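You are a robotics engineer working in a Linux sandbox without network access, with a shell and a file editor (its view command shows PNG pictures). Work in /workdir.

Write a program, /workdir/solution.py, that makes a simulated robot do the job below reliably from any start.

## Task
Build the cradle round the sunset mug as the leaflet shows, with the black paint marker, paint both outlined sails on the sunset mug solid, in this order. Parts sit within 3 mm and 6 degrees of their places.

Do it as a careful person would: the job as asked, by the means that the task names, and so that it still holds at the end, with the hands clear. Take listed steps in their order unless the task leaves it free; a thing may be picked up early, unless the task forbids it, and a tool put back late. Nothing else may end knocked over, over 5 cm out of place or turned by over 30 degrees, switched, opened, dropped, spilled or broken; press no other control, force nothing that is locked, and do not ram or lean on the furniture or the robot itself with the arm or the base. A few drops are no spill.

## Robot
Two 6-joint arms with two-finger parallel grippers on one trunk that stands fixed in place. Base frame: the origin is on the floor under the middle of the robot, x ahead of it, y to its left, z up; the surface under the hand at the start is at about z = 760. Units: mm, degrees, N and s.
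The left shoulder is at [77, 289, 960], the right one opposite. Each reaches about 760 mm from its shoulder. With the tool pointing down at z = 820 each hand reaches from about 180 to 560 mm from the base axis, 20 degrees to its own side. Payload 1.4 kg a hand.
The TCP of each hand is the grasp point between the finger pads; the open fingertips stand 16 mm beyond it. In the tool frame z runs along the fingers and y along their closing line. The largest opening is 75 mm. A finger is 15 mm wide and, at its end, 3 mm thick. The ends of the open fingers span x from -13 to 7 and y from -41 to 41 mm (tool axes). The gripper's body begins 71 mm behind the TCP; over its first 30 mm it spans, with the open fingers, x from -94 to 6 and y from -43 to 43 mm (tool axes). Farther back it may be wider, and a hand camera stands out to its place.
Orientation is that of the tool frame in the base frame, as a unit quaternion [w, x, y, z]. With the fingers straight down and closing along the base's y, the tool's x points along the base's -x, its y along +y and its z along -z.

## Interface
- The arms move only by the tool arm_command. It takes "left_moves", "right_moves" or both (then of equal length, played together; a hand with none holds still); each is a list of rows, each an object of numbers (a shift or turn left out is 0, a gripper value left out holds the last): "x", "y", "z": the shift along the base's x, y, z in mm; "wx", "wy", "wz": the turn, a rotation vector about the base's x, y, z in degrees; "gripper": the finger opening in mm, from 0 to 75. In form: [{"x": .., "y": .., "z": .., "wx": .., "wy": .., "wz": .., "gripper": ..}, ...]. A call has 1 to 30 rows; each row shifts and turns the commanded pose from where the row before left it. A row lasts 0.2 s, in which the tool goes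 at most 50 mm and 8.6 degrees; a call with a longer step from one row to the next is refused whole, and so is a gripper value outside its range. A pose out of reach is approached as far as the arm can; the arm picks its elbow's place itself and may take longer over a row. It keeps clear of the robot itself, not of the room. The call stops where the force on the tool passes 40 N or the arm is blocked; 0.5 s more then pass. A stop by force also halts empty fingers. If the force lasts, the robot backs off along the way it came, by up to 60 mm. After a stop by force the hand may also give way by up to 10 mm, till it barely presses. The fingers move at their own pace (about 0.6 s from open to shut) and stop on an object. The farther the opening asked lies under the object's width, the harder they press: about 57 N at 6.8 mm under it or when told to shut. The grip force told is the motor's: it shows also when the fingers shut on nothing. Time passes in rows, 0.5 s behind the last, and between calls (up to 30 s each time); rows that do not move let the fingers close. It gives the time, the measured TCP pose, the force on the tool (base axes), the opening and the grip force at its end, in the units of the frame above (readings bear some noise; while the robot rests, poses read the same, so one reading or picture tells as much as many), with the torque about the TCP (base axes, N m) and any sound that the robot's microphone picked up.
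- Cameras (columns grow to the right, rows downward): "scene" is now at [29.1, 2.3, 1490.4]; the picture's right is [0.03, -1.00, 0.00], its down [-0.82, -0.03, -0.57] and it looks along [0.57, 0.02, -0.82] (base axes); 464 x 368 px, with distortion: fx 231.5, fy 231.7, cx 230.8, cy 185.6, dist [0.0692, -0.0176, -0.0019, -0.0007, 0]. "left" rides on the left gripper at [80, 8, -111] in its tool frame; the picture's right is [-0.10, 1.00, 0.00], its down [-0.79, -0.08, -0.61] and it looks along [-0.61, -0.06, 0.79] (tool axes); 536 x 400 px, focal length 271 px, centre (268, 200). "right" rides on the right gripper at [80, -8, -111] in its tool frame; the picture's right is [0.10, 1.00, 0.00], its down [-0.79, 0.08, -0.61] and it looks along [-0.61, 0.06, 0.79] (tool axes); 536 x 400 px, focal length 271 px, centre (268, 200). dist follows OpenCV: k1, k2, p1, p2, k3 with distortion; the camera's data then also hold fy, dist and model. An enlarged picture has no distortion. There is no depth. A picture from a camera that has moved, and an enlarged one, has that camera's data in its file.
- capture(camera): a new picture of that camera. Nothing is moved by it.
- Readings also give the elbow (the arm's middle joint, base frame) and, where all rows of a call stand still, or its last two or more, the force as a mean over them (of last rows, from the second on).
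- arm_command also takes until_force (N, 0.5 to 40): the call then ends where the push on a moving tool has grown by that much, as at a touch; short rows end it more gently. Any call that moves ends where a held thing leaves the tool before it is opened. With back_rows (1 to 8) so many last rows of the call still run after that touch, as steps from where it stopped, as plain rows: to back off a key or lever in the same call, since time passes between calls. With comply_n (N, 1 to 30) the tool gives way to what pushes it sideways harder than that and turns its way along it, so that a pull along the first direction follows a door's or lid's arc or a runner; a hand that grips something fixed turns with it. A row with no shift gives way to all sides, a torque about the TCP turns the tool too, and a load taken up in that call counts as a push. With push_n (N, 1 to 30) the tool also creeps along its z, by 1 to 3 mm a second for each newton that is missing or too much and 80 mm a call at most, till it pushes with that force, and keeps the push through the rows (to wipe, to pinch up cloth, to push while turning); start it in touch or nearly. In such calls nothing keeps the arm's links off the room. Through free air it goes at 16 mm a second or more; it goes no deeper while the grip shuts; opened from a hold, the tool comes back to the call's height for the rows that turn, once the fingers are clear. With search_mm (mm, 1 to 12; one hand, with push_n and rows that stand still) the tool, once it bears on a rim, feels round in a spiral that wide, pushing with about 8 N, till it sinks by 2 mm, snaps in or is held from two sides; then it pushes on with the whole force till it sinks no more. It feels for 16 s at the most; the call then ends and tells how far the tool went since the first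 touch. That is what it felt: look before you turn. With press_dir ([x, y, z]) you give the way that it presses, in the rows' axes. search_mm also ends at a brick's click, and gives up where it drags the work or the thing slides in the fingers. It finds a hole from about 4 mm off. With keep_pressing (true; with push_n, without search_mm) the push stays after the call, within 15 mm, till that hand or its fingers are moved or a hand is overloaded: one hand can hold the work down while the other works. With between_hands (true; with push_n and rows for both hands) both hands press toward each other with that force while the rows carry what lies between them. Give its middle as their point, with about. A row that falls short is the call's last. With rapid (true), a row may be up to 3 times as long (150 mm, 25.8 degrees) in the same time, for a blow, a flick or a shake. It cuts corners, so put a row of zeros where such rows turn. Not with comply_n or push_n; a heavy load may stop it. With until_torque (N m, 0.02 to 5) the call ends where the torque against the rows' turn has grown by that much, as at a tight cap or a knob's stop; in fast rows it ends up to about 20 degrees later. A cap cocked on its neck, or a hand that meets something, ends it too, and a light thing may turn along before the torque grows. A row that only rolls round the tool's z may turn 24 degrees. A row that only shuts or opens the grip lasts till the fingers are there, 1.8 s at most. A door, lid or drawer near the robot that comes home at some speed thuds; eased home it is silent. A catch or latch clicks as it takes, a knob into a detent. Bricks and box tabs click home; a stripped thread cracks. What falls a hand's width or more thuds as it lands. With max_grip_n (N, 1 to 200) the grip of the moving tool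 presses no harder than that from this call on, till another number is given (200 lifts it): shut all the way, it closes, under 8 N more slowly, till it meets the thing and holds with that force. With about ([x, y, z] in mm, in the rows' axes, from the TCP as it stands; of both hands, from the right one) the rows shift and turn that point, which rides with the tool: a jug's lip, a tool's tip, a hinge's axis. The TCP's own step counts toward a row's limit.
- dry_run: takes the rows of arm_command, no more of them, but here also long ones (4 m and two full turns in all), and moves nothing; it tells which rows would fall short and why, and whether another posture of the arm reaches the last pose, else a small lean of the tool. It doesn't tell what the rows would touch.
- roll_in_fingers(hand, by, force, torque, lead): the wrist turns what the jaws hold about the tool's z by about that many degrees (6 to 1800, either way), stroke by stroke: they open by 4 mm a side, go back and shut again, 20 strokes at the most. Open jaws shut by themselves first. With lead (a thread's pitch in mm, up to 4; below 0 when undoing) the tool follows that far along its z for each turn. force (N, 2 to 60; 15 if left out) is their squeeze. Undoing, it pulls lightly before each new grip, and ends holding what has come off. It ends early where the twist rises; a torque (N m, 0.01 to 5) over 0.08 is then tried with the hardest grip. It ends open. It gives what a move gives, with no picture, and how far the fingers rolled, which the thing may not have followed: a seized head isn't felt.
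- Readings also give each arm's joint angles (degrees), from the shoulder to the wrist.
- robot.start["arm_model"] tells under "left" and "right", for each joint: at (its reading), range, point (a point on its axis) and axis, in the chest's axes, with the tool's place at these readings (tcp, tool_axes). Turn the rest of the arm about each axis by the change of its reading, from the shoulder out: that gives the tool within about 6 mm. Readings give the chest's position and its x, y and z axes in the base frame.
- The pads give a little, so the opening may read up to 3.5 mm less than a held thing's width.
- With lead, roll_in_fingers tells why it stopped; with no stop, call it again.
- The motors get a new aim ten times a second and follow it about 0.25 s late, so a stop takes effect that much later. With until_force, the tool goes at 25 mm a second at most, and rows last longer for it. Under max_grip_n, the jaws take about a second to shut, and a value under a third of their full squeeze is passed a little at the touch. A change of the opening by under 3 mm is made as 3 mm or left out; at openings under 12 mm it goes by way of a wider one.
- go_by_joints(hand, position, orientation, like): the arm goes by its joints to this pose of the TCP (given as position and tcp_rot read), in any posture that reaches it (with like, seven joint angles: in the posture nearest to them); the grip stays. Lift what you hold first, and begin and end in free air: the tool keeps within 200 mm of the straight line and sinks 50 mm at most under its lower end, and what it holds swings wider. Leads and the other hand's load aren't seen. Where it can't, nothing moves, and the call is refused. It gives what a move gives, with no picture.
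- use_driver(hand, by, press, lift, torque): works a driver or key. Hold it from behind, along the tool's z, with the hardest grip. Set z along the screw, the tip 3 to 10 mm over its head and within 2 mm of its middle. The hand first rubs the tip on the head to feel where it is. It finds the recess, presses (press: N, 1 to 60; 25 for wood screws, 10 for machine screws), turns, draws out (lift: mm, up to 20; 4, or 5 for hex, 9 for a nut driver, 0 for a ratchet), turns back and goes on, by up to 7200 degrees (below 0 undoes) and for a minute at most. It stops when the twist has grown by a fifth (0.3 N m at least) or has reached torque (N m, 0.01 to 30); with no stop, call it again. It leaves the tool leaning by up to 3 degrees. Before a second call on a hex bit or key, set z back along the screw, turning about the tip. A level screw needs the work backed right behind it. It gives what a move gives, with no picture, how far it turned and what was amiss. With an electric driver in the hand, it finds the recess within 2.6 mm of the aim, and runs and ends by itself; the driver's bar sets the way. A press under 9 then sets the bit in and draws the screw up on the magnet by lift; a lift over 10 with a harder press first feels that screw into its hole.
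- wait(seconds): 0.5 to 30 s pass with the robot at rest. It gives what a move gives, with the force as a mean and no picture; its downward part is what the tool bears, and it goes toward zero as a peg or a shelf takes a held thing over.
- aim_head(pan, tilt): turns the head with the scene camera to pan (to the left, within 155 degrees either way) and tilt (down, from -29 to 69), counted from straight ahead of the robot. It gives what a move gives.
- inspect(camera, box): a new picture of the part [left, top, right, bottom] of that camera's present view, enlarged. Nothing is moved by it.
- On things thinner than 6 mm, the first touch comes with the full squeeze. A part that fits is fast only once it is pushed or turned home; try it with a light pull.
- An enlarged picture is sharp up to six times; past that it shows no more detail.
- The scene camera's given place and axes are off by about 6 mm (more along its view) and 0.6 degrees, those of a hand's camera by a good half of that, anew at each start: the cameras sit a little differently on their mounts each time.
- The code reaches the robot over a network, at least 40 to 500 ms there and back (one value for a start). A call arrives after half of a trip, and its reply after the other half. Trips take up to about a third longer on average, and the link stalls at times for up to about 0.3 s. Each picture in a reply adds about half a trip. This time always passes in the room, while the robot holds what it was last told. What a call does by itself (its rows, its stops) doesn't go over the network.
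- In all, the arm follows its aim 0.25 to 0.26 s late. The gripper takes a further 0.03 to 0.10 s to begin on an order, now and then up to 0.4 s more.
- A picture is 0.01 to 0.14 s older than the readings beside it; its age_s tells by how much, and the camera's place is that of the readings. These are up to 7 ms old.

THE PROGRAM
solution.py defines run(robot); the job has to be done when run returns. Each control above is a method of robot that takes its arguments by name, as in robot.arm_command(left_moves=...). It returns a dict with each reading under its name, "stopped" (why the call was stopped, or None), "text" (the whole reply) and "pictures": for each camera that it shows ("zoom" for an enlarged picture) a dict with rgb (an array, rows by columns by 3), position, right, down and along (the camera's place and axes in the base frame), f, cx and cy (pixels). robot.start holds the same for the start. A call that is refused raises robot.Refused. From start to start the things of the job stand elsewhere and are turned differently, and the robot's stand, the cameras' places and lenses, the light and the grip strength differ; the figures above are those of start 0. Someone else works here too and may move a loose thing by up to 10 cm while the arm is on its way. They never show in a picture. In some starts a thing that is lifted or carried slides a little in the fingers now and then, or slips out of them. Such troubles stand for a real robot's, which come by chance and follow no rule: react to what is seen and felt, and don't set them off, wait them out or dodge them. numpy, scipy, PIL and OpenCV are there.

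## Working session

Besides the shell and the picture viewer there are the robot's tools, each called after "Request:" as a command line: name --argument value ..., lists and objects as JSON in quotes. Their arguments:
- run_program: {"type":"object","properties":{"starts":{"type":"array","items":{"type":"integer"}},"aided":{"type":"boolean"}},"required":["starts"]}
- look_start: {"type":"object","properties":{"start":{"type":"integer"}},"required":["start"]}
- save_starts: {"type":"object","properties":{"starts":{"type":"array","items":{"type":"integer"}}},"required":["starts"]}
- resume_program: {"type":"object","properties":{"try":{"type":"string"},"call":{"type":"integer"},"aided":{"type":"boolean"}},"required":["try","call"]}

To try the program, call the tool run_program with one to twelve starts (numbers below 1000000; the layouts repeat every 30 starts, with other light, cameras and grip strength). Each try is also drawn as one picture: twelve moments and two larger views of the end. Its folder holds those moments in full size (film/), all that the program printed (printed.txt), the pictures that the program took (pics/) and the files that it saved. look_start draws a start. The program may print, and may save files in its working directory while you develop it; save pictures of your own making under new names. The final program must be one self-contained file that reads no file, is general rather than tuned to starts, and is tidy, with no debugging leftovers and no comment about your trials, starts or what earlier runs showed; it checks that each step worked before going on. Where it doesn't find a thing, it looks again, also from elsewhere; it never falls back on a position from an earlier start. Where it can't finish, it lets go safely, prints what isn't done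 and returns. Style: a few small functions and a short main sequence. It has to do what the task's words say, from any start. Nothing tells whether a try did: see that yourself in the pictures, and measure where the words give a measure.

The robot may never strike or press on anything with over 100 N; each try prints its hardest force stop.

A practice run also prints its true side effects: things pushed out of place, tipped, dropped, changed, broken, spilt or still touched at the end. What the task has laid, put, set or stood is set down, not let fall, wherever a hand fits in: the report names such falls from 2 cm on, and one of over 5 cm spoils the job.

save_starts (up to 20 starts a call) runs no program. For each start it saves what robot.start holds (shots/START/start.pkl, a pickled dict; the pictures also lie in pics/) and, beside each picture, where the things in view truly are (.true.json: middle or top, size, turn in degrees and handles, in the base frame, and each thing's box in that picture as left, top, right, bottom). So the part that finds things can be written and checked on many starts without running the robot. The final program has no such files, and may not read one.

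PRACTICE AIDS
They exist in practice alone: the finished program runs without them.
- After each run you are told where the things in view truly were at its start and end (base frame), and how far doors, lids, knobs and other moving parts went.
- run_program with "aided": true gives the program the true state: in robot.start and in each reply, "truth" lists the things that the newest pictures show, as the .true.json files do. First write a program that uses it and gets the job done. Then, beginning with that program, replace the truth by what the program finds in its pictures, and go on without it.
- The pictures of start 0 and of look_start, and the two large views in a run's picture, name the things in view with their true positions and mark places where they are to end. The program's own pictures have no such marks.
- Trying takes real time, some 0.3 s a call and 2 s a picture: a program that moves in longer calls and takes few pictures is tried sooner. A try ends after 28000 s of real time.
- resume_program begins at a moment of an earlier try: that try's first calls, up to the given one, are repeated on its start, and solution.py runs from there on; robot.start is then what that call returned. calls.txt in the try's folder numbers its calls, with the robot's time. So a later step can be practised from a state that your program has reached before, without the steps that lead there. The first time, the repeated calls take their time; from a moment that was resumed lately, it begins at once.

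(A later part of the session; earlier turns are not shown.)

```bash
cd /workdir; head -120 runs/053_start200/log.txt
```

```text
10 9s survey lost: [] base [628.2 -415.4 -0.6]
13 37s examined base [0. 0. 0. 0. 0. 0.] off [-9. -10.6 0.3] zero [-0.4 -0.1 -0.2 -1. 2.6 1.8]
17 52s examined base [0. 0. 0. 0. 0. 0.] off [-1.4 -7.2 -2. ] zero [-0.1 0. -0.1 -3.1 -0.4 -3.4]
20 61s examined marker [-0.2 0.1 0.3 -0.3 0.6 -0.2] off [-4.2 -6.8 -3.6] zero [-0.1 0. -0.1 -3.1 -0.4 -3.4]
20 61s PICK marker right cost 5.10 w 12 gc 0.71 final False [502.6 -267. 766.5] tilt 14.39 at [-11. 0. 5.] q [6. 48. 83. 43. 11. -41.] put [330. -520. 766.2]
23 71s refit marker 0.90 221 [6.4 -9.3 -2.6 -0.4 0.2 0.1]
24 76s miss [-0.8 -0.9 0.9] over 0.57 F [-0.8, -1.1, 1.8]
27 79s grasped 11.30 [-0.4 0.2 -3.2 0.3 -0. 0.1]
29 82s refit marker 0.93 173 [-0.6 -5.8 3.5 -0.5 -1.5 -0.1]
32 96s refit marker 0.96 180 [-0. -0. -0. -0.1 0.1 -0. ]
45 110s survey lost: [] base [628.2 -415.5 -0.6]
47 121s examined base [0. 0. 0. 0. 0. 0.] off [-1.6 -7.9 -2. ] zero [-0.1 0. -0.1 -3. -0.2 -3.5]
50 126s refit base 0.89 733 [-0.1 -6.4 1.7 -0.1 -0.1 -0.1]
51 131s miss [0.4 0.7 0.9] over 0.00 F [-8.2, 2.5, 0.4]
52 132s grasped 9.00 [1.4 2.2 1.1 0.5 0. -0.1]
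53 136s drag [-16.8 -0.7 0. ] [0. 0. 0.] [20.2 0.4 0. 0.1 -3.5 -1.1] 9.40
54 138s drag [-11.1 0.1 0. ] [-2. -0.1 0. ] [15. -0.6 -0.5 0.4 -2.1 -2. ] 9.40
65 147s survey lost: [] base [584.9 -419.7 -6.5]
67 157s examined base [0. 0. 0. 0. 0. 0.] off [-8.3 -21. -1.3] zero [1.5 0.4 -0.1 -3.4 -1.1 -2. ]
70 164s refit base 0.89 676 [-0.4 -7. 0.9 -0.5 0.1 -0.3]
71 169s miss [1.3 -0.2 -0.3] over 0.00 F [-5.7, 1.9, 0.8]
72 170s grasped 9.00 [1.4 1.9 -0.7 0.5 0.1 0. ]
73 175s drag [-22.7 -0.3 0. ] [0. 0. 0.] [26.7 -0.1 1.9 0.3 -4.7 -1.1] 9.40
74 176s drag [-13.1 0.2 0. ] [-2.7 -0. 0. ] [17.5 -1.1 0.2 0.2 -2.8 -2.2] 9.20
85 185s survey lost: [] base [540.9 -423.1 -11.3]
87 197s examined base [0. 0. 0. 0. 0. 0.] off [-11.4 -10.7 -6. ] zero [1.6 0.4 -0.6 -2.6 -0.6 -2. ]
90 203s refit base 0.88 694 [-2.4 5.9 -0. -0.1 0.2 -0.1]
91 208s miss [0. 1.8 0.1] over 0.00 F [-1.8, -0.3, 1.4]
92 210s opening 0.00 of 9.20 error 1.81
95 215s SETBACK the fingers missed the cradle base
103 219s survey lost: [] base [540.9 -423.1 -11.3]
105 231s examined base [0. 0. 0. 0. 0. 0.] off [-11.5 -11.3 -7.5] zero [1.6 0.4 -1. -2.1 -0.5 -2. ]
108 237s refit base 0.90 792 [-4. 5.9 -2.1 0.6 0.2 0.1]
109 242s miss [-1.7 1.2 -0.9] over 0.00 F [-3.6, 0.5, 0.8]
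110 246s miss [-0.4 0.4 0.6] over 0.00 F [-4.4, 1.8, 1.3]
111 248s grasped 9.00 [-0.1 1.5 -0.5 0.3 0.1 0.1]
112 250s STOPPED stopped in row 10 (right hand): the held thing left the tool; the commanded pose is now the measured one
112 250s SETBACK the right arm stopped in row 10 (right hand): the held thing left the tool; the commanded pose is now the measured one
123 260s survey lost: [] base [522.7 -415.6 -19.3]
125 270s examined base [0. 0. 0. 0. 0. 0.] off [-11.1 -23.6 -8.1] zero [1.7 0.3 -1.3 -2.2 -0.8 -1.8]
128 276s refit base 0.96 638 [-0.3 -7.9 0.5 -0.4 0.2 -0. ]
129 281s miss [1. 0.4 1.7] over 0.00 F [1.4, -0.8, 2.7]
130 282s opening 0.00 of 9.20 error 1.60
133 287s SETBACK the fingers missed the cradle base
141 291s survey lost: [] base [522.7 -415.5 -19.3]
143 300s examined base [0. 0. 0. 0. 0. 0.] off [-11.9 -24.6 -7.4] zero [2. 0.3 -1. -2.5 -0.9 -1.5]
146 307s refit base 0.90 732 [-2.1 -5.9 -1.9 0.2 -0.1 0.1]
147 312s miss [-1.4 1. -0.1] over 0.00 F [-4.8, 1.0, 1.4]
148 313s grasped 9.00 [-0.4 1.8 0.3 0.4 0.1 0. ]
149 316s STOPPED stopped in row 9 (right hand): the held thing left the tool; the commanded pose is now the measured one
149 316s SETBACK the right arm stopped in row 9 (right hand): the held thing left the tool; the commanded pose is now the measured one
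160 325s survey lost: [] base [508.4 -405.9 -27.1]
162 336s examined base [0. 0. 0. 0. 0. 0.] off [-9.9 -14.4 -6.4] zero [2.1 0.4 -0.9 -2.6 -0.6 -1.5]
165 341s refit base 0.94 708 [1.4 5.2 -0.2 -0.2 0.2 0. ]
166 346s miss [0.2 1. 1.6] over 0.00 F [-0.3, 0.3, 2.0]
167 347s opening 0.00 of 9.20 error 1.55
170 352s SETBACK the fingers missed the cradle base
178 356s survey lost: [] base [508.4 -405.9 -27.1]
180 366s examined base [0. 0. 0. 0. 0. 0.] off [-10.6 -14.9 -6.5] zero [2. 0.5 -1. -2.5 -0.4 -1.5]
183 372s refit base 0.88 788 [0.5 5.3 -1.4 0.4 -0.4 0.1]
184 377s miss [-0.5 0.9 0.1] over 0.00 F [-3.7, 1.0, 1.8]
185 379s grasped 9.00 [1.1 1.6 0.5 0.6 -0.2 0.2]
186 381s STOPPED stopped in row 9 (right hand): the held thing left the tool; the commanded pose is now the measured one
186 381s SETBACK the right arm stopped in row 9 (right hand): the held thing left the tool; the commanded pose is now the measured one
197 391s survey lost: [] base [494.3 -396.2 -35. ]
199 401s examined base [0. 0. 0. 0. 0. 0.] off [-11. -14.1 -6.2] zero [1.9 0.6 -1.2 -2.5 -0.2 -1.6]
203 411s refit base 0.98 424 [7.5 10.8 1.4 0.2 0.2 -0.2]
204 416s miss [0.2 0.7 3.4] over 0.00 F [-0.4, -0.8, 2.8]
205 420s miss [0. 1. -0.] over 0.00 F [-0.2, -0.1, 2.1]
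206 422s opening 0.00 of 42.40 error 1.05
209 427s SETBACK the fingers missed the cradle base
217 433s survey lost: [] base [494.3 -396.2 -35. ]
219 443s examined base [0. 0. 0. 0. 0. 0.] off [-14.1 -15.5 -5.1] zero [1.9 1. -1.4 -2.9 -0.1 -1.6]
223 454s refit base 0.99 403 [4.6 6.3 3.1 0.6 0.4 0.2]
224 458s miss [0.8 0.2 1.4] over 0.00 F [-1.3, -0.8, 1.6]
225 460s opening 0.00 of 42.40 error 1.26
228 465s SETBACK the fingers missed the cradle base
236 471s survey lost: [] base [494.3 -396.2 -35. ]
238 481s examined base [0. 0. 0. 0. 0. 0.] off [-17.6 -13.7 -5.2] zero [1.9 1.3 -1.8 -3. -0.2 -1.6]
242 491s refit base 0.99 421 [5.7 10.4 0. 0.2 -0.3 -0.1]
243 496s miss [1.1 1.5 2.9] over 0.00 F [-1.5, -0.6, 1.4]
244 501s miss [0.2 0.7 -0.9] over 0.00 F [-4.0, -0.3, 2.1]
245 503s grasped 42.70 [1.8 -0.7 -3.6 -0.3 -0.4 -0.1]
247 511s drag [-13.9 9. 0. ] [0. 0. 0.] [14.8 -9.8 -2.9 -1.9 -2.4 -2.4] 42.70
248 512s drag [-9.6 7. 0. ] [-1.7 1.1 0. ] [10.5 -7.7 -3.2 -1.6 -1.9 -0.9] 42.70
250 520s drag [-11.9 3.8 0. ] [-1.7 1.1 0. ] [13. -4.2 -4.2 -0.6 -2.5 -2. ] 42.70
261 529s survey lost: [] base [427.3 -296.4 88. ]
263 540s examined base [0. 0. 0. 0. 0. 0.] off [-17.5 -10.4 -6.1] zero [1.6 1.5 -2.1 -3.2 -0.1 -1.9]
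266 544s refit base 0.99 446 [-3.6 3.1 -2.5 0.2 -0.1 -0.3]
267 549s miss [0.5 2.4 2.4] over 0.00 F [-0.2, -0.3, 0.5]
268 554s miss [0.8 0.2 0.7] over 0.00 F [0.2, -0.9, 1.8]
269 555s opening 0.00 of 42.40 error 0.97
272 560s SETBACK the fingers missed the cradle base
280 564s survey lost: [] base [427.3 -296.4 87.9]
282 575s examined base [0. 0. 0. 0. 0. 0.] off [-14.5 -7.9 -6.7] zero [1.4 1.3 -1.9 -2.7 -0.1 -2.1]
285 579s refit base 1.00 404 [-4. 4.5 -2.6 0.6 -0. 0. ]
286 584s miss [-0.2 1.3 -1.3] over 0.00 F [0.2, 0.2, 2.1]
287 585s grasped 42.70 [-0. 1.9 -1.2 0.2 -0. -0. ]
288 587s drag [-14.7 -2. -0. ] [0. 0. 0.] [16.3 2.1 0.6 0.3 -3.1 -0.2] 42.70
289 588s drag [-10.4 -1. 0. ] [-1.8 -0.2 0. ] [11.7 1. 0.2 0.1 -2.6 -0.1] 42.70
290 590s drag [-14. -0.1 0. ] [-1.8 -0.2 0. ] [15.5 0.2 -1.2 0.2 -2.9 -0.3] 42.70
291 591s drag [-6.6 0.1 0. ] [-3.5 -0.3 0. ] [7.5 -0.1 -1.5 0.1 -1.7 -0.1] 42.70
302 600s survey lost: [] base [400.9 -299.3 89.6]
304 611s examined block [-0.3 0.1 0.4 0.5 1.6 0.1] off [1. -11.7 -1.9] zero [1.3 1.2 -2. -2.7 -0.3 -2.3]
304 611s PICK block right cost 2.32 w 16 gc 0.32 final True [485.7 31. 792.4] tilt 20.55 at [-24. 0. 12.] q [34. 64. 46. 63. 18. -50.] put [394.1 -268.3 795. ]
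307 622s refit block 0.74 402 [8.3 -3.7 1. 0.6 -1.1 0.1]
308 628s miss [0.4 2.3 2.9] over 0.00 F [0.3, -0.9, 1.6]
309 633s miss [2.3 -0.2 2.3] over 0.00 F [2.8, 1.2, 3.4]
310 638s miss [0.3 0.2 1.4] over 0.00 F [0.0, -0.1, 2.5]
311 639s grasped 15.10 [-0. 0.8 0.4 0.2 -0.6 0.2]
313 642s refit block 0.80 264 [3.3 -0.9 -1.1 -0.5 -0.4 -0.6]
318 654s refit base 0.97 440 [-0.7 -0.6 0.4 0.4 0.1 0.1]
319 654s refit block 0.82 240 [0. 0.1 -0. 0.4 -0. 0.3]
321 659s refit base 0.89 485 [-0.1 -0.4 -0.5 0.4 0. -0. ]
322 659s refit block 0.82 262 [-0.6 -0. 0.4 -0. -0. 0.2]
322 659s insert 0 off [0.7 2.7 9. -0.1 -0.3 0.3] trim [-1. -1.8 0. 0. 0. -0.1]
324 665s refit base 0.87 482 [0.1 -0.4 -0.2 0.3 0.1 -0.1]
325 665s refit block 0.79 273 [0.2 0.1 -0.2 -0. 0.1 -0. ]
325 665s insert 1 off [-1. 0.8 8.5 -0. 0.2 -0.1] trim [-0.1 -2. 0. 0. 0. 0. ]
327 671s refit base 0.86 476 [-0.1 0.1 0.1 0.2 0.1 -0.1]
```

```bash
cd /workdir; cat src/s1_geom.py src/s4_arm.py src/s5_bench.py
```

```text
"""Builds the mug cradle as its leaflet shows, then paints the mug's two sails solid.

Things are found by fitting their shapes to pictures: roughly in the head camera, exactly in the
camera of the hand that works on them. Lengths are in mm, angles in degrees, poses 4 x 4 matrices.
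"""
from collections import namedtuple
from contextlib import suppress
from functools import cached_property
from itertools import product

import cv2
import numpy as np
from numpy.linalg import inv, norm
from scipy.spatial import ConvexHull
from scipy.spatial.transform import Rotation

TABLE = 760.0
SIDE = {"left": 1, "right": -1}
X, Y, Z = np.eye(3)
SIGHT = np.array([-.58, 0, .81])  # from a hand's camera to its TCP, in the tool's axes


class Setback(Exception):
    """A step did not work out; it may after a fresh look."""


# ---------------------------------------------------------------- poses

def shift(*p):
    T = np.eye(4)
    T[:3, 3] = np.ravel(p)
    return T


def turn(axes, *angles):
    """Turns about the moving axes, one after the other."""
    T = np.eye(4)
    for axis, angle in zip(axes, np.radians(angles)):
        i, j = {"x": (1, 2), "y": (2, 0), "z": (0, 1)}[axis]
        c, s = np.cos(angle), np.sin(angle)
        T[:, [i, j]] = T[:, [i, j]] @ ((c, -s), (s, c))
    return T


def frame(y, z, origin=(0, 0, 0)):
    T = shift(origin)
    T[:3, :3] = np.c_[np.cross(y, z), y, z]
    return T


def spot(T):
    return T[..., :3, 3]


def moved_to(T, p):
    return shift(p - spot(T)) @ T


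def apply(T, points):
    return np.asarray(points, float) @ T[:3, :3].T + T[:3, 3]


def unit(v):
    return v / np.maximum(norm(v, axis=-1, keepdims=True), 1e-9)


def gap(A, B):
    """The shift and rotation vector that take pose B to pose A."""
    return np.r_[spot(A) - spot(B), Rotation.from_matrix(A[:3, :3] @ B[:3, :3].T).as_rotvec(degrees=True)]


def nudge(T, step):
    out = shift(spot(T) + step[:3])
    out[:3, :3] = Rotation.from_rotvec(step[3:], degrees=True).as_matrix() @ T[:3, :3]
    return out


def between(A, B, count):
    return [nudge(A, gap(B, A) * k / count) for k in range(1, count + 1)]


def yaws(step):
    return np.array([turn("z", a) for a in np.arange(0, 360, step)])


# ---------------------------------------------------------------- arms

LINKS = [((0, 0, 0), "z", 0), ((20, 0, 0), "y", 0), ((0, 0, 264), "y", -90), ((245, 0, 60), "y", 0),
         ((74, 0, 0), "z", 0), ((0, 0, 0), "x", 0)]
JOINT_LOW, JOINT_HIGH = np.array([(-110, -80, 30, -82, -68, -113), (110, 110, 168, 84, 68, 113)])
GIVE = np.degrees(1 / np.array([80e3, 80e3, 80e3, 10e3, 10e3, 10e3]))  # degrees per N mm
BACKLASH = np.array([.17, 0, 0, 0, 0, 0])
RUN_UP = np.array([.9, .7, .7, .7, 1.5, 1.5])
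FINGER_POINTS, WRIST_POINTS = Shape([(FINGER, "black")]).skin(11), WRIST.skin(24)
Leg = namedtuple("Leg", "joints pace push", defaults=(25, np.zeros(3)))


def fingertips(opening):
    return np.array(list(product((-5.5, 6.5), (-opening / 2, opening / 2), [16])))


def hand_points(opening):
    finger = FINGER_POINTS + (0, opening / 2, 0)
    return np.vstack([finger, finger * (1, -1, 1), WRIST_POINTS])


def pointing(point, bearing, tilt=0, roll=0):
    """The tool at point, turned from straight down by tilt toward bearing."""
    return shift(point) @ turn("zyzy", bearing, -tilt, roll, 180)


def kalman(doubt, H, noise, surprise):
    """The change of a state that a surprising measurement calls for; shrinks its covariance in place."""
    gain = doubt @ H.T @ inv(H @ doubt @ H.T + np.diag(np.square(noise)))
    doubt -= gain @ H @ doubt
    return gain @ surprise


def solve_joints(T, mount):
    x, y, z = (T[..., :3, k] for k in range(3))
    wrist = spot(T) - 166.3 * z - 44 * x - mount
    out = unit(wrist * (1, 1, 0))
    across = np.cross(Z, out)
    pitch = np.arctan2(-z[..., 2], (z * out).sum(-1))
    r, h = (wrist * out).sum(-1) - 20 - 74 * np.cos(pitch), wrist[..., 2] + 74 * np.sin(pitch)
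    upper, lower, span = 264, np.hypot(245, 60), np.hypot(r, h)
    bend = np.arccos(np.clip((span ** 2 - upper ** 2 - lower ** 2) / (2 * upper * lower), -1, 1))
    shoulder = np.arctan2(r, h) - np.arctan2(lower * np.sin(bend), upper + lower * np.cos(bend))
    elbow = bend + np.arctan2(60, 245)
    return np.degrees(np.stack([np.arctan2(out[..., 1], out[..., 0]), shoulder, elbow, pitch - shoulder - elbow + np.pi / 2,
                                np.arcsin((z * across).sum(-1).clip(-1, 1)),
                                np.arctan2((x * across).sum(-1), (y * across).sum(-1))], -1))


class Arm:
    """One soft arm. It learns how far its shoulder and joints are from their readings (offset, zero)."""

    def __init__(self, robot, side):
        self.robot, self.side = robot, side
        self.shoulder = np.array([60, 300 * SIDE[side], 960])
        self.offset = self.calibrated_offset = np.zeros(3)
        self.zero, self.held, self.picked_at, self.misses = np.zeros(6), None, None, []
        self.doubt = np.diag(np.square([8, 8, 4, .5, .6, .8, 2.5, 2.5, 2.5]))
        self.note(robot.start)
        self.friction, self.lean = np.array([.37, .55, .5, .35, .4, .4]), np.zeros(6)
        self.aim, self.drift = self.reading, np.zeros(6)
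        self.unsure = np.diag(np.square([5, 5, 5, .6, .6, .6, .1, .2, .2, .15, .15, .15]))
        self.lens = robot.start["pictures"][side]
        self.camera = inv(self.reading) @ picture_view(self.lens).pose
        tips, _ = fit(fingers(self.opening + .5, FINGER[3:]), np.eye(4), picture_view(self.lens, self.camera), 6, (3, 3, 3, .1, .1, .1))
        self.camera = inv(tips) @ self.camera

    def note(self, reply):
        self.reading = shift(reply[self.side + "_position"])
        self.reading[:3, :3] = Rotation.from_quat(np.roll(reply[self.side + "_tcp_rot"], -1)).as_matrix()
        self.opening, self.squeeze = reply[self.side + "_gripper_width"], reply[self.side + "_grip_force"]

    @property
    def pose(self):
        return self.pose_at(solve_joints(self.reading, self.shoulder) - BACKLASH * self.lean)

    def bearing(self, point):
        return np.degrees(np.arctan2(*(point - self.shoulder)[1::-1]))

    def joints(self, poses):
        return solve_joints(poses, self.shoulder + self.offset) - self.zero

    def chain(self, joints):
        """The reading at these joint angles, and each joint's place and axis."""
        T, places, axes = shift(self.shoulder), [], []
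        for (link, axis, zero), angle in zip(LINKS, joints):
            T = T @ shift(link) @ turn(axis, angle + zero)
            places.append(spot(T))
            axes.append(T[:3, "xyz".index(axis)])
        return T @ shift(166.3, 0, -44) @ turn("y", 90), np.array(places), np.array(axes)

    def pose_at(self, joints):
        return shift(self.offset) @ self.chain(joints + self.zero)[0]

    def jacobian(self, joints, point):
        _, places, axes = self.chain(joints)
        return np.c_[np.radians(np.cross(axes, point - places)), axes].T

    def calibrate(self, seen, known):
        """Updates offset and zero so that what the hand's camera has seen lies where it is known to be."""
        riding = inv(self.pose) @ seen
        H = np.c_[np.eye(6, 3), self.jacobian(self.joints(self.pose), spot(seen))]
        self.doubt += np.diag(np.square([1.5, 1.5, .8] + [.03] * 3 + [.1] * 3))
        self.zero = self.zero + kalman(self.doubt, H, [.1] * 3 + [.25] * 3, gap(known, seen))[3:]
        self.offset = self.calibrated_offset = self.offset + spot(known) - spot(self.pose @ riding)

    def strain(self, poses):
        """How awkward the poses are; infinite out of reach."""
        q = self.joints(poses)
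        spare = np.minimum(q - JOINT_LOW, JOINT_HIGH - q)
        return np.where(spare.min(-1) > 0, np.exp(-spare.clip(0) / 8).sum(-1) + 3 * (1 + poses[..., 2, 2]), np.inf)

    def distrust(self, poses):
        """A cost for poses like those in which the fingers have missed before."""
        return sum(3 * (norm(spot(poses - T), axis=-1) < 20) * ((poses * T)[..., :3, :3].sum((-1, -2)) > 2.9) for T in self.misses)

    def steps(self, a, b, pace):
        apart = gap(self.chain(a)[0], self.chain(b)[0])
        return int(max(norm(apart[:3]), 6 * norm(apart[3:]), 6 * abs(a - b).max()) / pace) + 2

    def rows_to(self, aim, **gripper):
        """Rows that take the command to aim. They are rounded as the robot rounds them, so that no error builds up."""
        step = gap(aim, self.aim)
        count = int(max(norm(step[:3]) / 49, norm(step[3:]) / 8.5)) + 1
        row = np.r_[np.round(step[:3] / count, 1), np.round(step[3:] / count, 2)]
        self.aim = nudge(self.aim, count * row)
        return [dict(zip(("x", "y", "z", "wx", "wy", "wz"), row.tolist()), **gripper)] * count

    def send(self, rows):
        for k in range(0, len(rows), 30):
            reply = self.robot.arm_command(**{self.side + "_moves": rows[k:k + 30]})
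            self.note(reply)
            if reply["stopped"] or "short by" in reply["text"]:
                self.aim, self.drift = self.reading, np.zeros(6)
                raise Setback(f"the {self.side} arm {reply['stopped'] or 'fell short'}")

    def command_for(self, joints, push, laden):
        """The pose to ask for so that the arm gets to these joints against friction, its load and a push."""
        T, places, axes = self.chain(joints)
        torque = np.cross(spot(T) - places, push)
        if self.held and laden:
            torque += np.cross(spot(T @ self.held.pose) - places, self.held.kind.weight * Z)
        aim = nudge(self.chain(joints + self.lean * self.friction + GIVE * (torque * axes).sum(1))[0], self.drift)
        return self.chain(solve_joints(aim, self.shoulder).clip(JOINT_LOW - 2, JOINT_HIGH + 2))[0]

    def follow(self, *legs, laden=True, **gripper):
        at, push, rows = self.joints(self.pose), np.zeros(3), []
        for leg in legs:
            start, more = at, []
            for share in np.sin(np.linspace(0, np.pi / 2, self.steps(start, leg.joints, leg.pace) + 1)[1:]) ** 2:
                last, at = at, start + share * (leg.joints - start)
                self.lean = np.clip(self.lean + (at - last) / .1, -1, 1)
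                more += self.rows_to(self.command_for(at, push + min(1, 3 * share) * (leg.push - push), laden), **gripper)
            if len(rows) + len(more) > 30:
                self.send(rows)
                rows = []
            rows, push = rows + more, leg.push
        self.send(rows)

    def learn(self, wanted):
        """Updates drift and friction from where a move through free air came to rest."""
        H = np.c_[inv(self.jacobian(wanted, spot(self.reading))), np.diag(self.lean)]
        self.unsure += np.diag(np.square([.4, .4, .4, .04, .04, .04] + [.03] * 6))
        change = kalman(self.unsure, H, [.08, .15, .2, .2, .15, .2], (wanted - self.joints(self.pose)).clip(-2, 2))
        self.drift, self.friction = self.drift + change[:6], (self.friction + change[6:]).clip(0, 1.5)

    def go(self, *poses, pace=8, **gripper):
        self.follow(*(Leg(self.joints(T), pace) for T in poses), **gripper)

    def press(self, pose, push):
        """Changes the command straight to one that pushes so at this pose."""
        self.send(self.rows_to(self.command_for(self.joints(pose), push, True)))

    def run_up(self, hover, goal):
        """Legs to goal by way of hover on which no joint turns back, so that friction acts alike each time."""
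        a, b = self.joints(hover), self.joints(goal)
        return [Leg(a - RUN_UP * np.where(b - a < -.25, -1, 1) * np.where(abs(b - a) < .25, (1, 1, 1, 1, -1, 1), 1), 8), Leg(a, 6), Leg(b, 3)]

    def grip(self, opening):
        self.send([{"gripper": float(opening)}, {"x": 0}])

    def hiders(self):
        """What the hand itself puts into its camera's view."""
        return [Thing(fingers(self.opening), self.pose), Thing(PALM, self.pose)]

    def look(self, points, margin):
        """A picture of these points with a margin round them, enlarged as far as that allows."""
        camera = self.pose @ self.camera
        picture = enlarge(self.robot, self.side, self.lens, apply(inv(camera), points), margin)
        return picture_view(picture, camera, self.lens)


# ---------------------------------------------------------------- the table and what is on it

FLAT = (9, 9, .001, .001, .001, 9)


def table_map(views):
    """Joins enlarged pictures into one that looks straight down, with 1 mm pixels on the table."""
    eye = views[0].eye
    y, x = np.meshgrid(np.arange(600, -600, -1.), np.arange(840, 195, -1.))
    total, weight = np.zeros(x.shape + (3,)) + 1e-3, np.zeros(x.shape + (1,)) + 1e-3
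    for view in views:
        uv = view.project(np.dstack([x, y, 0 * x + TABLE]))
        share = np.minimum(uv, np.array(view.image.shape[1::-1]) - 1 - uv).min(2, keepdims=True).clip(0, 30)
        total, weight = total + share * sample(view.image, uv), weight + share
    return View(total / weight, frame(-X, -Z, eye), eye[2] - TABLE, (600 - eye[1], 840 - eye[0]))


def possible_turns(kind):
    """The ways a kind can rest, or lean on something."""
    leans = [turn(axis, a) for axis in "xy" for a in range(20, 180, 20)] if kind in (REST, PAD) else []
    return [yaw @ T for T in kind.rests + leans for yaw in yaws(15 if kind.radius < 50 else 5)]


class Bench:
    """Where things are, as the head camera sees them."""

    def __init__(self, robot):
        self.robot, self.view, self.clutter, self.decoys = robot, None, [], []
        self.things = [Thing(kind, shift(500, 0, TABLE), lost=True)
                       for kind in (BASE, BOARD, MUG, PEG, PEG, PEG, VEE, VEE, REST, PAD, MARKER)]

    def the(self, kind):
        return next(t for t in self.things if t.kind is kind)

    def but(self, *left_out):
        return [t for t in self.things if not t.lost and t not in left_out]

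    def seats(self, kind):
        return [self.the(step.host).pose @ step.place for step in LEAFLET if step.kind is kind]

    def seated(self, step):
        return next((t for t in self.things if t.seat is step), None)

    def in_socket(self, thing):
        return thing.kind is PAD and norm(spot(thing.pose - self.the(BOARD).pose @ SOCKET)) < 12

    def near_seat(self, thing, step):
        return thing.kind is step.kind and norm(spot(thing.pose - self.the(step.host).pose @ step.place)) < 2 * step.play

    def mug_in_cradle(self):
        return self.near_seat(self.the(MUG), MUG_ON_VEES)

    def under_mug(self, thing):
        return self.mug_in_cradle() and any(self.near_seat(thing, step) for step in UNDER_MUG)

    def obstacles(self, *left_out):
        return self.but(*left_out) + self.clutter + [Thing(PLATE, np.eye(4))]

    def survey(self):
        """Pictures the whole table anew and finds everything in it."""
        lens = self.robot.capture(camera="scene")["pictures"]["scene"]
        back = inv(picture_view(lens).pose)
        tiles = [apply(back, rect(325, 400, (x, y, TABLE))) for x in (355, 680) for y in (-400, 0, 400)]
        self.take_stock(table_map([picture_view(enlarge(self.robot, "scene", lens, tile, 20)) for tile in tiles]))

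    def take_stock(self, view):
        """Searches for what is no longer where it was. A seated part in doubt is left for a hand to look at."""
        self.view = view
        for thing in sorted(self.things, key=lambda t: not t.lost):
            if not (thing.lost or self.under_mug(thing) or self.recheck(thing)):
                thing.lost, thing.seat = not thing.seat, None
            if thing.lost:
                self.search(thing)
        if not self.clutter and len(self.but()) == len(self.things):
            self.find_clutter()

    def put(self, thing, pose):
        """Notes a new pose; what sits in the base goes with it."""
        for rider in self.things if thing.kind is BASE else ():
            if rider.seat:
                rider.pose = pose @ inv(thing.pose) @ rider.pose
        thing.pose, thing.lost = pose, False
        if self.in_socket(thing):
            thing.pose = self.the(BOARD).pose @ SOCKET

    def lose(self, thing):
        """Notes that a hand did not find a thing where it seemed to be."""
        thing.lost = True
        self.decoys.append((thing, spot(thing.pose)))

    def recheck(self, thing):
        """Whether a thing still lies about where it did; less is asked of the cradle, where one part hides another."""
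        pose, hits = fit(thing.kind, thing.pose, self.view, 5, FLAT, self.but(thing))
        if hits.mean() > .55 and not thing.seat:
            self.put(thing, pose)
        built = thing.seat or thing.kind is BASE and any(t.seat for t in self.things)
        hidden = len(hits) < min(40, .5 * len(shown_outline(thing.kind, pose, self.view.eye, 4.5, [])))
        return hidden or hits.mean() > (.3 if built else .55)

    def rested(self, kind, T, ray):
        """The pose on this ray of the head camera at which the shape just touches what is under it."""
        for place in self.seats(kind):
            there = moved_to(T, self.view.eye + ray * (place[2, 3] - self.view.eye[2]) / ray[2])
            if norm(spot(there - place)) < 16 and (kind in (PAD, MUG) or norm(abs(T[2, :3]) - abs(place[2, :3])) < .25):
                return there
        slabs = [t for t in self.but() if t.kind in (BASE, BOARD) and kind.radius < 70]
        for height in range(24):
            level = TABLE + height - (kind.corners @ T[2, :3]).min(initial=0)
            T = moved_to(T, self.view.eye + ray * (level - self.view.eye[2]) / ray[2])
            inside = [(apply(inv(s.pose) @ T, kind.points), s.kind.solids[0].corners.max(0)) for s in slabs]
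            if not any((abs(p) < top - (3, 3, .4)).all(1).any() for p, top in inside):
                break
        return T

    def unlikely(self, thing, place):
        """Counts against places far from where a thing was or belongs, and those where a hand did not find it."""
        homes = [thing.pose] + [self.the(BOARD).pose @ SOCKET] * (thing.kind is PAD)
        misses = sum(norm(self.view.project(p) - self.view.project(place)) < 30 for t, p in self.decoys if t is thing)
        return min(norm(place - spot(T)) for T in homes) / 1500 + .15 * misses

    def likely_places(self, thing, others):
        """The middles of the patches that have about this thing's paints and size."""
        view, kind = self.view, thing.kind
        mask = sum(view.paint(p) * (1 - .6 * view.cover(others, p, 3)) for p in kind.paints if p != "white")
        mask = cv2.resize(mask, None, fx=.25, fy=.25, interpolation=cv2.INTER_AREA)
        size = np.median(kind.high - kind.low) / 10 + 1
        blobs = cv2.GaussianBlur(mask, (0, 0), size) - .7 * cv2.GaussianBlur(mask, (0, 0), 2 * size)
        v, u = np.nonzero((blobs == cv2.dilate(blobs, disc(int(size) + 1))) & (blobs > .04))
        places = view.on_level(np.c_[u, v] * 4 + 1.5, TABLE + 20)
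        return places[np.argsort([self.unlikely(thing, p) for p in places] - blobs[v, u])[:6]]

    def settle(self, thing, T, doubt=FLAT):
        """Fits a thing near this pose; the score is the share of its edges found, less if it cuts into another."""
        kind, others = thing.kind, self.but(thing)
        T, hits = max((fit(kind, T, self.view, slack + kind.radius / 12, doubt, others) for slack in (3, 9)), key=lambda f: f[1].mean())
        cuts = any(kind.distance(apply(inv(T) @ t.pose, t.kind.points)).min() < -4 for t in others if t.kind.radius < 50)
        return T, hits.mean() - .4 * cuts

    def search(self, thing):
        """Looks for a lost thing in all the ways it can rest."""
        kind, others, best = thing.kind, self.but(thing) + self.clutter, (.4, None)
        turns = np.array(possible_turns(kind) + self.seats(kind))
        for place in self.likely_places(thing, others):
            scores, rays = match_paints(kind, turns, self.view, place, .6 * kind.radius, others)
            scores -= .07 * (abs(turns[:, 2, :3]).max(1) < .99) + .2 * (kind.radius > 100) * (turns[:, :3, 0] @ thing.pose[:3, 0] < -.7)
            for k in best_distinct(kind, turns, scores - .31, 7):
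                score = scores[k] - self.unlikely(thing, place)
                if score + .5 > best[0]:
                    T, edges = self.settle(thing, self.rested(kind, turns[k], rays[k]))
                    best = max(best, (score + .5 * edges, T), key=lambda b: b[0])
        if best[1] is not None:
            self.put(thing, best[1])

    def find_clutter(self):
        """Everything else on the table, as prisms that widen upward, since things may overhang."""
        view = self.view
        shade = cv2.GaussianBlur((view.tones[2] * 100 + 200).clip(0, 200).astype(np.uint8), (0, 0), .8)
        mask = (cv2.Canny(shade, 14, 30, L2gradient=True) > 0) | (view.paint("white") < .5)
        mask = cv2.morphologyEx(mask * (1 - view.cover(self.things, grow=10)), cv2.MORPH_CLOSE, disc(11))
        ground = view.on_level(np.dstack(np.meshgrid(*map(range, mask.shape[::-1]))), TABLE)
        shadows = view.cover(self.things, grow=22)
        for height in (14, 58):
            foot = cv2.morphologyEx(mask & sample(mask, view.project(ground + .8 * height * Z)), cv2.MORPH_OPEN, disc(height // 4 + 1))
            for contour in cv2.findContours(foot, cv2.RETR_EXTERNAL, cv2.CHAIN_APPROX_SIMPLE)[0]:
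                rim = cv2.approxPolyDP(cv2.convexHull(contour), 1, True)[:, 0]
                if len(rim) > 2 and not shadows[tuple(rim.mean(0).astype(int)[::-1])]:
                    rim = view.on_level(rim, TABLE)
                    top = rim + height * (1.2 * Z + .42 * unit(rim - rim.mean(0)))
                    self.clutter.append(Thing(Shape([([rim, top], "any")]), np.eye(4)))
```

```bash
cd /workdir; cat src/s7_skills.py
```

```text
# ---------------------------------------------------------------- looking with a hand

def park(arm, bench):
    """Takes a hand out of the head camera's view, and the other's way."""
    pose = pointing((200, 560 * SIDE[arm.side], 1000), 60 * SIDE[arm.side], 10)
    if norm(gap(arm.pose, pose)) > 40:
        travel(arm, bench, pose, least_room=-20)


def view_from_above(arm, bench, thing, marks=()):
    """Takes the open hand to where its camera sees the thing best, and the marks if it can."""
    target, size = spot(thing.pose), thing.kind.radius
    poses = np.array([pointing(target, arm.bearing(target), tilt, roll) @ shift(.15 * size + .6 * far, 0, -75 - size - far)
                      for tilt, roll, far in product((0, 12, 25, 37, 50), (0, -40, 40, -80, 80), (0, 60, 150))])
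    costs = tool_costs(arm, poses, 75, bench.obstacles()) + norm(spot(poses) - target, axis=1) / 80
    costs += sum(.3 * blindness(poses @ arm.camera, mark, bench.but(bench.the(BASE))) for mark in marks) ** 2
    shown = np.array([len(shown_outline(thing.kind, thing.pose, spot(T @ arm.camera), 3, bench.but(thing))) for T in poses])
    if not np.isfinite(costs).any():
        raise Setback(f"the {thing.kind.name} is out of the {arm.side} hand's reach")
    travel(arm, bench, poses[np.argmin(costs - 3 * shown / (shown.max() + 1))], gripper=75)


def anchor(arm, thing, seen):
    """Makes arm and thing agree. The hand sees better how a small thing is turned, the head the base."""
    if thing.kind is BASE:
        arm.calibrate(seen, thing.pose)
    else:
        arm.offset = arm.offset + spot(thing.pose) - spot(seen)
        thing.pose = moved_to(seen, spot(thing.pose))


def readings(arm, bench, thing):
    """Ways in which a thing may lie: a score, the length of the edges found, and its pose for the head and the hand."""
    kind, others = thing.kind, bench.but(thing)
    turns = np.array([turn("z", a) @ thing.pose for a in range(-9, 10, 3)] + possible_turns(kind) * (kind not in (BASE, MUG)))
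    near = arm.look(thing.corners, 40 if kind is BASE else 30)
    #D _Dev.view = near; SNAP('e', (arm, thing))
    far_scores, far_rays = match_paints(kind, turns, bench.view, spot(thing.pose), 15, others)
    near_scores, near_rays = match_paints(kind, turns, near, spot(thing.pose), 16 + kind.radius / 4, others)
    for steady, tilt in ((True, 2 if kind in (BASE, MUG) else 1), (False, 5)):
        for k in best_distinct(kind, turns, (far_scores + near_scores) * (near_scores > .3) * (kind.steady(turns) == steady), 5):
            T = bench.rested(kind, turns[k], far_rays[k])
            seen = moved_to(T, near.eye + near_rays[k] * norm(spot(T) - near.eye))
            share, seen = best_fit(kind, seen, near, (3, 3, 4, tilt, tilt, 5), others + arm.hiders(), tries=15)
            T, far_score = bench.settle(thing, moved_to(seen, spot(T)), (9, 9, .01, .5, .5, 1))
            paints = [match_paints(kind, [P], view, spot(P), 0, others, 3)[0][0] for P, view in ((seen, near), (T, bench.view))]
            stays = kind.steady(T) or room(T[None], kind.points, bench.obstacles(thing)).min() < 6
            score = 2 * paints[0] + paints[1] + share + .5 * far_score + .3 * stays
            if share > .48 and score > 2.8:
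                yield score, share * len(shown_outline(kind, seen, near.eye, 1, others)), T, seen


def examine(arm, bench, thing):
    """Finds just how a thing lies, from the hand's picture and the head's together."""
    arm.offset = arm.calibrated_offset
    view_from_above(arm, bench, thing)
    if bench.in_socket(thing):
        return sight(arm, bench, thing)
    ways = list(readings(arm, bench, thing))
    if not ways:
        bench.lose(thing)
        raise Setback(f"the {thing.kind.name} is not where it was")
    _, _, T, seen = max(ways, key=lambda way: way[0] + .5 * np.log(way[1]))
    if thing.kind is not BASE:
        ray = unit(spot(T) - bench.view.eye)
        T = bench.rested(thing.kind, T, ray)
        rise = seen[2, 3] - T[2, 3]
        thing.pose = shift(ray * rise / ray[2] * (rise > 8)) @ T
    anchor(arm, thing, seen)


def refit(arm, bench, thing, doubt, axes=None):
    """The pose at which a new picture from the hand shows a thing that is about where it is thought to be."""
    shape, rider = (BOARD_WITH_PAD, PAD) if thing.kind is BOARD else (thing.kind, None)
    if thing.kind is BASE and arm.held and arm.held.kind is MUG:  # the mug hides too much of the base alone
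        shape, rider = BASE_WITH_VEES, VEE
    others = [t for t in bench.but(thing) if t.kind is not rider] + arm.hiders()
    if arm.held and arm.held.kind is not thing.kind:
        others.append(Thing(arm.held.kind, arm.pose @ arm.held.pose))
    view = arm.look(thing.corners, 14)
    outline = shown_outline(shape, thing.pose, view.eye, 1, others)[:, :3]
    if arm.held and view.inside(view.project(apply(thing.pose, outline))).sum() < shape.radius / 2:
        return thing.pose  # too little of it shows from here
    share, pose = best_fit(shape, thing.pose, view, doubt, others, axes)
    if share < .42:
        raise Setback(f"the {thing.kind.name} is not seen where it should be")
    return pose


def sight(arm, bench, thing):
    """Sets the arm right by a thing; by the board if that is the pad, which hardly shows against its socket."""
    if bench.in_socket(thing):
        seen = refit(arm, bench, bench.the(BOARD), (6, 6, 4, 1, 1, 1), thing.pose) @ SOCKET
    else:
        tilt, yaw = (.6, 1) if thing.kind is BASE else (1, 3) if thing.kind in (PEG, MARKER, MUG) else (2, 3)
        seen = refit(arm, bench, thing, (3, 3, 2, tilt, tilt, yaw))
    anchor(arm, thing, seen)


def gauge(arm, bench):
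    """Measures how the held thing sits between the fingers, unless something hides it."""
    held = Thing(arm.held.kind, arm.pose @ arm.held.pose)
    if not blindness((arm.pose @ arm.camera)[None], spot(held.pose), bench.but())[0]:
        doubt = (4, 1.5, 3, 7, 7, 7) if held.kind is MUG else (3, .5, 3, 1, 6, 1)
        arm.held.pose = inv(arm.pose) @ refit(arm, bench, held, doubt, arm.pose)


# ---------------------------------------------------------------- picking and placing

def over_table(tool, opening):
    """The tool drawn back along its fingers till their tips clear the table."""
    return tool @ shift(0, 0, max(0, .5 - heights(tool[None], fingertips(opening + 4)).min()) / tool[2, 2])


def grasp(arm, bench, thing, tool, width):
    """Closes the fingers on a thing; tool is the hand's pose in the thing's frame."""
    opening = min(width + 16, 75)
    back = shift(12 * Z - 16 * (thing.pose @ tool)[:3, 2])
    arm.grip(opening)
    travel(arm, bench, back @ thing.pose @ tool)
    sight(arm, bench, thing)
    goal, trim = over_table(thing.pose @ tool, opening), np.zeros(3)
    on_table = over_table(shift(-2 * Z) @ goal, opening)[2, 3] > goal[2, 3] - 1.9
    for _ in range(4):
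        arm.follow(*arm.run_up(shift(trim) @ back @ goal, shift(trim) @ goal))
        miss = spot(arm.pose) - spot(goal)
        #D LOG('   miss', miss, 'over', goal[2, 3] - (thing.pose @ tool)[2, 3], 'F', _Dev.last[arm.side + '_wrist_force'])
        error = norm(miss * (1, 1, .45 if on_table else .7))
        if not 2 < error < 8:
            break
        trim = np.maximum(trim - .8 * miss.clip(-3, 3), (-9, -9, -3))
    if error < 4:
        if on_table:
            arm.grip(width + 4)
            arm.follow(Leg(arm.joints(shift(-2 * Z) @ over_table(thing.pose @ tool, width + 4)), 3, -1.5 * Z))
        with suppress(Setback):  # the jolt of closing on a heavy thing may stop the call
            arm.grip(0)
    if not width - 4.5 < arm.opening < width + 1.3:
        #D LOG('   opening', arm.opening, 'of', width, 'error', error)
        arm.misses.append(goal)
        if arm.opening < 3:
            bench.lose(thing)
        let_go(arm)
        raise Setback(f"the fingers missed the {thing.kind.name}")


def pick(arm, bench, thing, grip):
    grasp(arm, bench, thing, grip.pick, grip.width)
    felt = inv(arm.pose) @ thing.pose @ grip.pick
    arm.held, thing.lost, thing.seat = Thing(thing.kind, shift(spot(felt) * (1, 0, 1)) @ inv(grip.hold)), True, None
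    arm.picked_at = arm.pose
    arm.go(shift(32 * Z) @ arm.pose, pace=4)
    gauge(arm, bench)


def let_go(arm, away=np.zeros(3)):
    """Eases off, opens a little and draws back."""
    arm.lean *= 0
    arm.follow(Leg(arm.joints(arm.pose)), laden=False)
    arm.held = None
    arm.grip(min(arm.opening + 12, 75))
    clear = shift(12 * Z - 14 * arm.pose[:3, 2] + .2 * away) @ arm.pose
    arm.go(clear, shift(12 * Z + .8 * away) @ clear, pace=5)


def set_down(arm, bench, thing, tool):
    travel(arm, bench, shift(20 * Z) @ tool)
    arm.follow(Leg(arm.joints(tool), 3), Leg(arm.joints(shift(-3 * Z) @ tool), 3, -(1 + thing.kind.weight / 2) * Z))
    thing.pose = arm.pose @ arm.held.pose
    let_go(arm)


def tool_for(arm, place):
    """The tool's pose that puts the held thing at place."""
    tool = place @ inv(arm.held.pose)
    joints = arm.joints(tool)
    if abs(joints - joints.clip(JOINT_LOW, JOINT_HIGH)).max() > 3 or heights(tool[None], WRIST_POINTS).min() < -3:
        raise Setback(f"the {arm.held.kind.name} sits askew in the fingers")
    return tool


def carry_to(arm, bench, thing, place):
    """Sets the held thing down on the table at this pose."""
    travel(arm, bench, tool_for(arm, shift(22 * Z) @ place))
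    gauge(arm, bench)
    set_down(arm, bench, thing, tool_for(arm, nearest_twin(thing.kind, place, arm.pose @ arm.held.pose)))


def nearest_twin(kind, place, pose):
    """Of the poses that look like place, the one turned least from pose."""
    twins = kind.twins if kind not in (PEG, MARKER) else np.array([T @ yaw for T in kind.twins[[0, -1]] for yaw in yaws(1)])
    return place @ twins[((place @ twins)[:, :3, :3] * pose[:3, :3]).sum((1, 2)).argmax()]


def aim_at_seat(arm, bench, step):
    """Looks at the base and at what takes the part, and gives the part's place."""
    sight(arm, bench, bench.the(BASE))
    host = bench.the(step.host)
    if host.kind is not BASE:
        host.pose = bench.seats(host.kind)[0]
        host.pose = refit(arm, bench, host, (.8, .8, .2, .6, .6, 1))
    return host.pose @ step.place


def insert(arm, bench, step, away):
    """Lands the held part lightly, sees how far off it is and tries again, till it sinks into its seat."""
    trim, depth = np.zeros(6), step.depth
    place = aim_at_seat(arm, bench, step)
    gauge(arm, bench)
    for attempt in range(16):
        place = nearest_twin(step.kind, place, arm.pose @ arm.held.pose)
        asked, held = shift(ring(.15 * attempt, 0, 16)[7 * attempt % 16] * (attempt > 3)) @ place, arm.held.pose
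        feint = step is MUG_ON_VEES and not attempt  # stops short, so that a handle that is off does not tip its peg
        over = tool_for(arm, shift((depth + 1 + 13 * feint) * Z) @ nudge(asked, trim))
        landing = arm.joints(shift(-4 * Z) @ over)
        arm.follow(*arm.run_up(shift(away / 4 + (HOVER - 4) * Z) @ over, over), Leg(landing, 3), Leg(landing, 3, -1.5 * Z))
        trim -= .8 * gap(arm.pose @ held, asked).clip(-4, 4) * (1, 1, 0, 0, 0, 1)
        seen = aim_at_seat(arm, bench, step)
        gauge(arm, bench)
        off = gap(arm.pose @ arm.held.pose, nearest_twin(step.kind, seen, place))
        #D LOG('  insert', attempt, 'off', off, 'trim', trim)
        home = off[2] < depth - 3.5 and norm(off[:2]) < 4 if depth else abs(off[:3] @ place[:3, 2]) < .5 + .2 * attempt
        if home and not feint:
            return arm.follow(Leg(arm.joints(shift(-(max(off[2], 0) + 1) * Z) @ arm.pose), 2, -3 * Z))
        place = seen
    raise Setback(f"the {step.kind.name} does not go into its seat")


def check_seat(arm, bench, thing, step):
    """Looks at how a part sits."""
    arm.offset = arm.calibrated_offset
    view_from_above(arm, bench, thing, apply(bench.the(BASE).pose, BASE_MARKS))
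    place = aim_at_seat(arm, bench, step)
    thing.pose, thing.seat = nearest_twin(thing.kind, place, thing.pose), None
    thing.pose = refit(arm, bench, thing, (2, 2, 1, 3, 3, 3))
    off = gap(thing.pose, nearest_twin(thing.kind, place, thing.pose))
    #D LOG('  sits', off)
    if norm(off[:3]) > step.play or norm(off[3:]) > 5.5:
        raise Setback(f"the {thing.kind.name} does not sit right")
    thing.seat = step


def seat(arm, bench, thing, step, place):
    """Puts the held part into its seat and lets go."""
    away, arm.offset = bench.the(BASE).pose[:3, :3] @ step.away, arm.calibrated_offset
    travel(arm, bench, tool_for(arm, shift(away + (step.depth + HOVER + 4) * Z) @ place))
    insert(arm, bench, step, away)
    thing.pose, thing.lost = arm.pose @ arm.held.pose, False
    let_go(arm, away * (1, 1, 0))
    check_seat(arm, bench, thing, step)


def mug_shift(bench):
    """How far the mug lies from its place, along its axis."""
    return (inv(bench.the(BASE).pose) @ bench.the(MUG).pose)[0, 3]


def push_mug(arm, bench, side, height):
    """Pushes on one end of the mug with shut fingers, harder and harder till it has slid to its place."""
    base, mug = bench.the(BASE), bench.the(MUG)
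    way = -side * base.pose[:3, 0]
    touch = base.pose @ shift(mug_shift(bench) + 57 * side, 7, height) @ frame(side * Y, -Z) @ turn("y", 12)
    arm.grip(0)
    travel(arm, bench, shift(30 * Z - 22 * way) @ touch)
    arm.go(shift(-12 * way) @ touch, touch, pace=3)
    force = 1
    while force < 7 and side * mug_shift(bench) > .4:
        force += np.clip(.12 * side * mug_shift(bench), .15, .4)
        arm.press(touch, force * way)
        sight(arm, bench, base)
        mug.pose = refit(arm, bench, mug, (2, 2, .3, .5, .5, .5))
        #D LOG('  push', force, mug_shift(bench), gap(arm.pose, touch))
    arm.go(shift(-12 * way) @ touch, shift(30 * Z - 22 * way) @ touch, pace=4)


def centre_mug(arms, bench):
    """Slides the mug midway between the end pegs' holes: pushed low, or over a peg that is in the way at its foot."""
    arm, mug = arms[1], bench.the(MUG)
    for _ in range(4):
        check_seat(arm, bench, mug, mug.seat)
        side = np.sign(mug_shift(bench))
        pegged = any(t.seat and side * t.seat.away[0] > 0 for t in bench.things)
        if abs(mug_shift(bench)) < (1.8 if pegged else 1.1) or pegged and side > 0:
            break
        push_mug(arm, bench, side, 99 if pegged else 57)
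    return True


def take(arms, bench, thing, plan_for):
    """Looks closely at a thing and picks it up; sets it down again unless the hold is final. Gives the plan."""
    arm, plan = None, plan_for(thing)
    for change_cost in (SET_DOWN_COST, np.inf):
        if plan.arm is not arm:
            arm = plan.arm
            park(arms[arm is arms[0]], bench)
            examine(arm, bench, thing)
            plan = plan_for(thing, first=arm, change_cost=change_cost)
    if not np.isfinite(plan.cost):
        raise Setback(f"no way to take hold of the {thing.kind.name}")
    #D LOG('PICK', _nm(thing), arm.side, 'cost', plan.cost, 'w', plan.grip.width, 'gc', plan.grip.cost, 'final', plan.final, spot(thing.pose), 'tilt', np.degrees(np.arccos(-(thing.pose @ plan.grip.pick)[2, 2])), 'at', spot(plan.grip.pick).round(), 'q', arm.joints(thing.pose @ plan.grip.pick).round(), 'put', spot(plan.put))
    pick(arm, bench, thing, plan.grip)
    if not plan.final:
        carry_to(arm, bench, thing, plan.put)
    return plan


def put_aside(arm, bench):
    """Lifts what the hand holds out of any seat and sets it down: at a clear place if it can, else where it came from."""
    thing = next(t for t in bench.things if t.kind is arm.held.kind and t.lost)
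    arm.follow(Leg(raised(arm, arm.joints(arm.pose), 25), 4))
    places = np.vstack(resting_poses(bench, thing)[:, None] @ thing.kind.twins)
    costs = tool_costs(arm, shift(2 * Z) @ places @ inv(arm.held.pose), arm.opening + 12, bench.obstacles())
    if np.isfinite(costs).any():
        with suppress(Setback):
            gauge(arm, bench)
            carry_to(arm, bench, thing, places[costs.argmin()])
    if arm.held:
        set_down(arm, bench, thing, arm.picked_at)


def in_sight(bench, kind):
    things = [t for t in bench.but() if t.kind is kind and not t.seat]
    if not things or bench.the(BASE).lost:
        raise Setback(f"no {(BASE if things else kind).name} in sight")
    return things


def next_step(arm, bench):
    """The leaflet's first step that is not done. Looks at parts that only seem to be in their places."""
    for step in LEAFLET:
        for thing in bench.but():
            if not thing.seat and bench.near_seat(thing, step):
                with suppress(Setback):
                    check_seat(arm, bench, thing, step)
        if not bench.seated(step):
            return step


def add_part(arms, bench):
    """Makes one move toward the leaflet's next step; tells whether the cradle was complete."""
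    step = next_step(arms[1], bench)
    if step is None:
        return True
    if step.away[0]:
        centre_mug(arms, bench)
    if step in (MUG_ON_VEES, FIRST_END_PEG) and bench.mug_in_cradle():  # its handle may have dragged the peg aslant
        check_seat(arms[1], bench, bench.seated(HANDLE_PEG), HANDLE_PEG)
    covered = step in UNDER_MUG and bench.mug_in_cradle()
    if covered:  # the mug has to go back to the table first
        step, bench.the(MUG).seat = MUG_ON_VEES, None

    def plan_for(thing, **options):
        return plan_move(arms, bench, thing, *seat_costs(arms, bench, thing, step), direct=not covered, **options)

    def bother(thing):
        return min(plan_for(thing, by_table=False).cost, 30) + norm(spot(thing.pose) - spot(bench.the(BASE).pose)) / 25

    plan = take(arms, bench, min(in_sight(bench, step.kind), key=bother), plan_for)
    if plan.final:
        seat(plan.arm, bench, plan.thing, step, plan.put)


def drag(arm, base, route):
    tool, force = inv(base.pose) @ arm.pose, np.zeros(3)
    for goal in route:
        for _ in range(4):
            way = between(base.pose, goal, int(norm(gap(goal, base.pose)) / 110) + 1)
            arm.follow(*(Leg(arm.joints(T @ tool), 12, force) for T in way))
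            base.pose = arm.pose @ inv(tool)
            short = (spot(goal @ tool) - spot(arm.pose)) * (1, 1, 0)
            #D LOG('  drag', short, force, gap(base.pose, goal), arm.opening)
            if norm(short) < 14:
                break
            force = (force + .12 * short).clip(-8, 8)
    let_go(arm)
    base.pose = shift(*spot(base.pose)[:2], TABLE) @ turn("z", gap(base.pose, np.eye(4))[5])


def fetch_base(arms, bench):
    """Draws the base near by its edge, or turns it to the work place by its middle; tells whether it was there."""
    arm, base = arms[1], in_sight(bench, BASE)[0]
    place = work_place(arm, np.clip(arm.bearing(spot(base.pose)), -25, 25))
    off = gap(base.pose, place)
    if norm(off[:2]) < 25 and abs(off[5]) < 8 or any(t.seat for t in bench.things):
        return True
    examine(arm, bench, base)
    near = norm(off[:2]) < 130
    tools = np.array([base.pose, place][:1 + near])[:, None] @ BASE.grips.pick
    k = np.where((BASE.grips.width > 20) == near, grip_costs([arm], BASE, tools, bench.obstacles(base), 45 * Z).sum(0), np.inf).argmin()
    route = drag_route(arm, bench, BASE.grips.pick[k], near)
    grasp(arm, bench, base, BASE.grips.pick[k], BASE.grips.width[k])
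    drag(arm, base, route)


def take_marker(arms, bench, direct):
    """Moves toward holding the marker nib first, in view of the hand's camera; tells whether it is so held."""
    nib = inv(MARKER.grips.hold)[:, :3, 2]
    costs = np.where((nib[:, 0] > 0) & (nib[:, 2] > .4), 20 * abs(nib[:, 2] - .5), np.inf)

    def plan_for(thing, **options):
        return plan_move(arms[1:], bench, thing, costs, MARKER.grips.hold, direct=direct, **options)

    return take(arms, bench, in_sight(bench, MARKER)[0], plan_for).final
```

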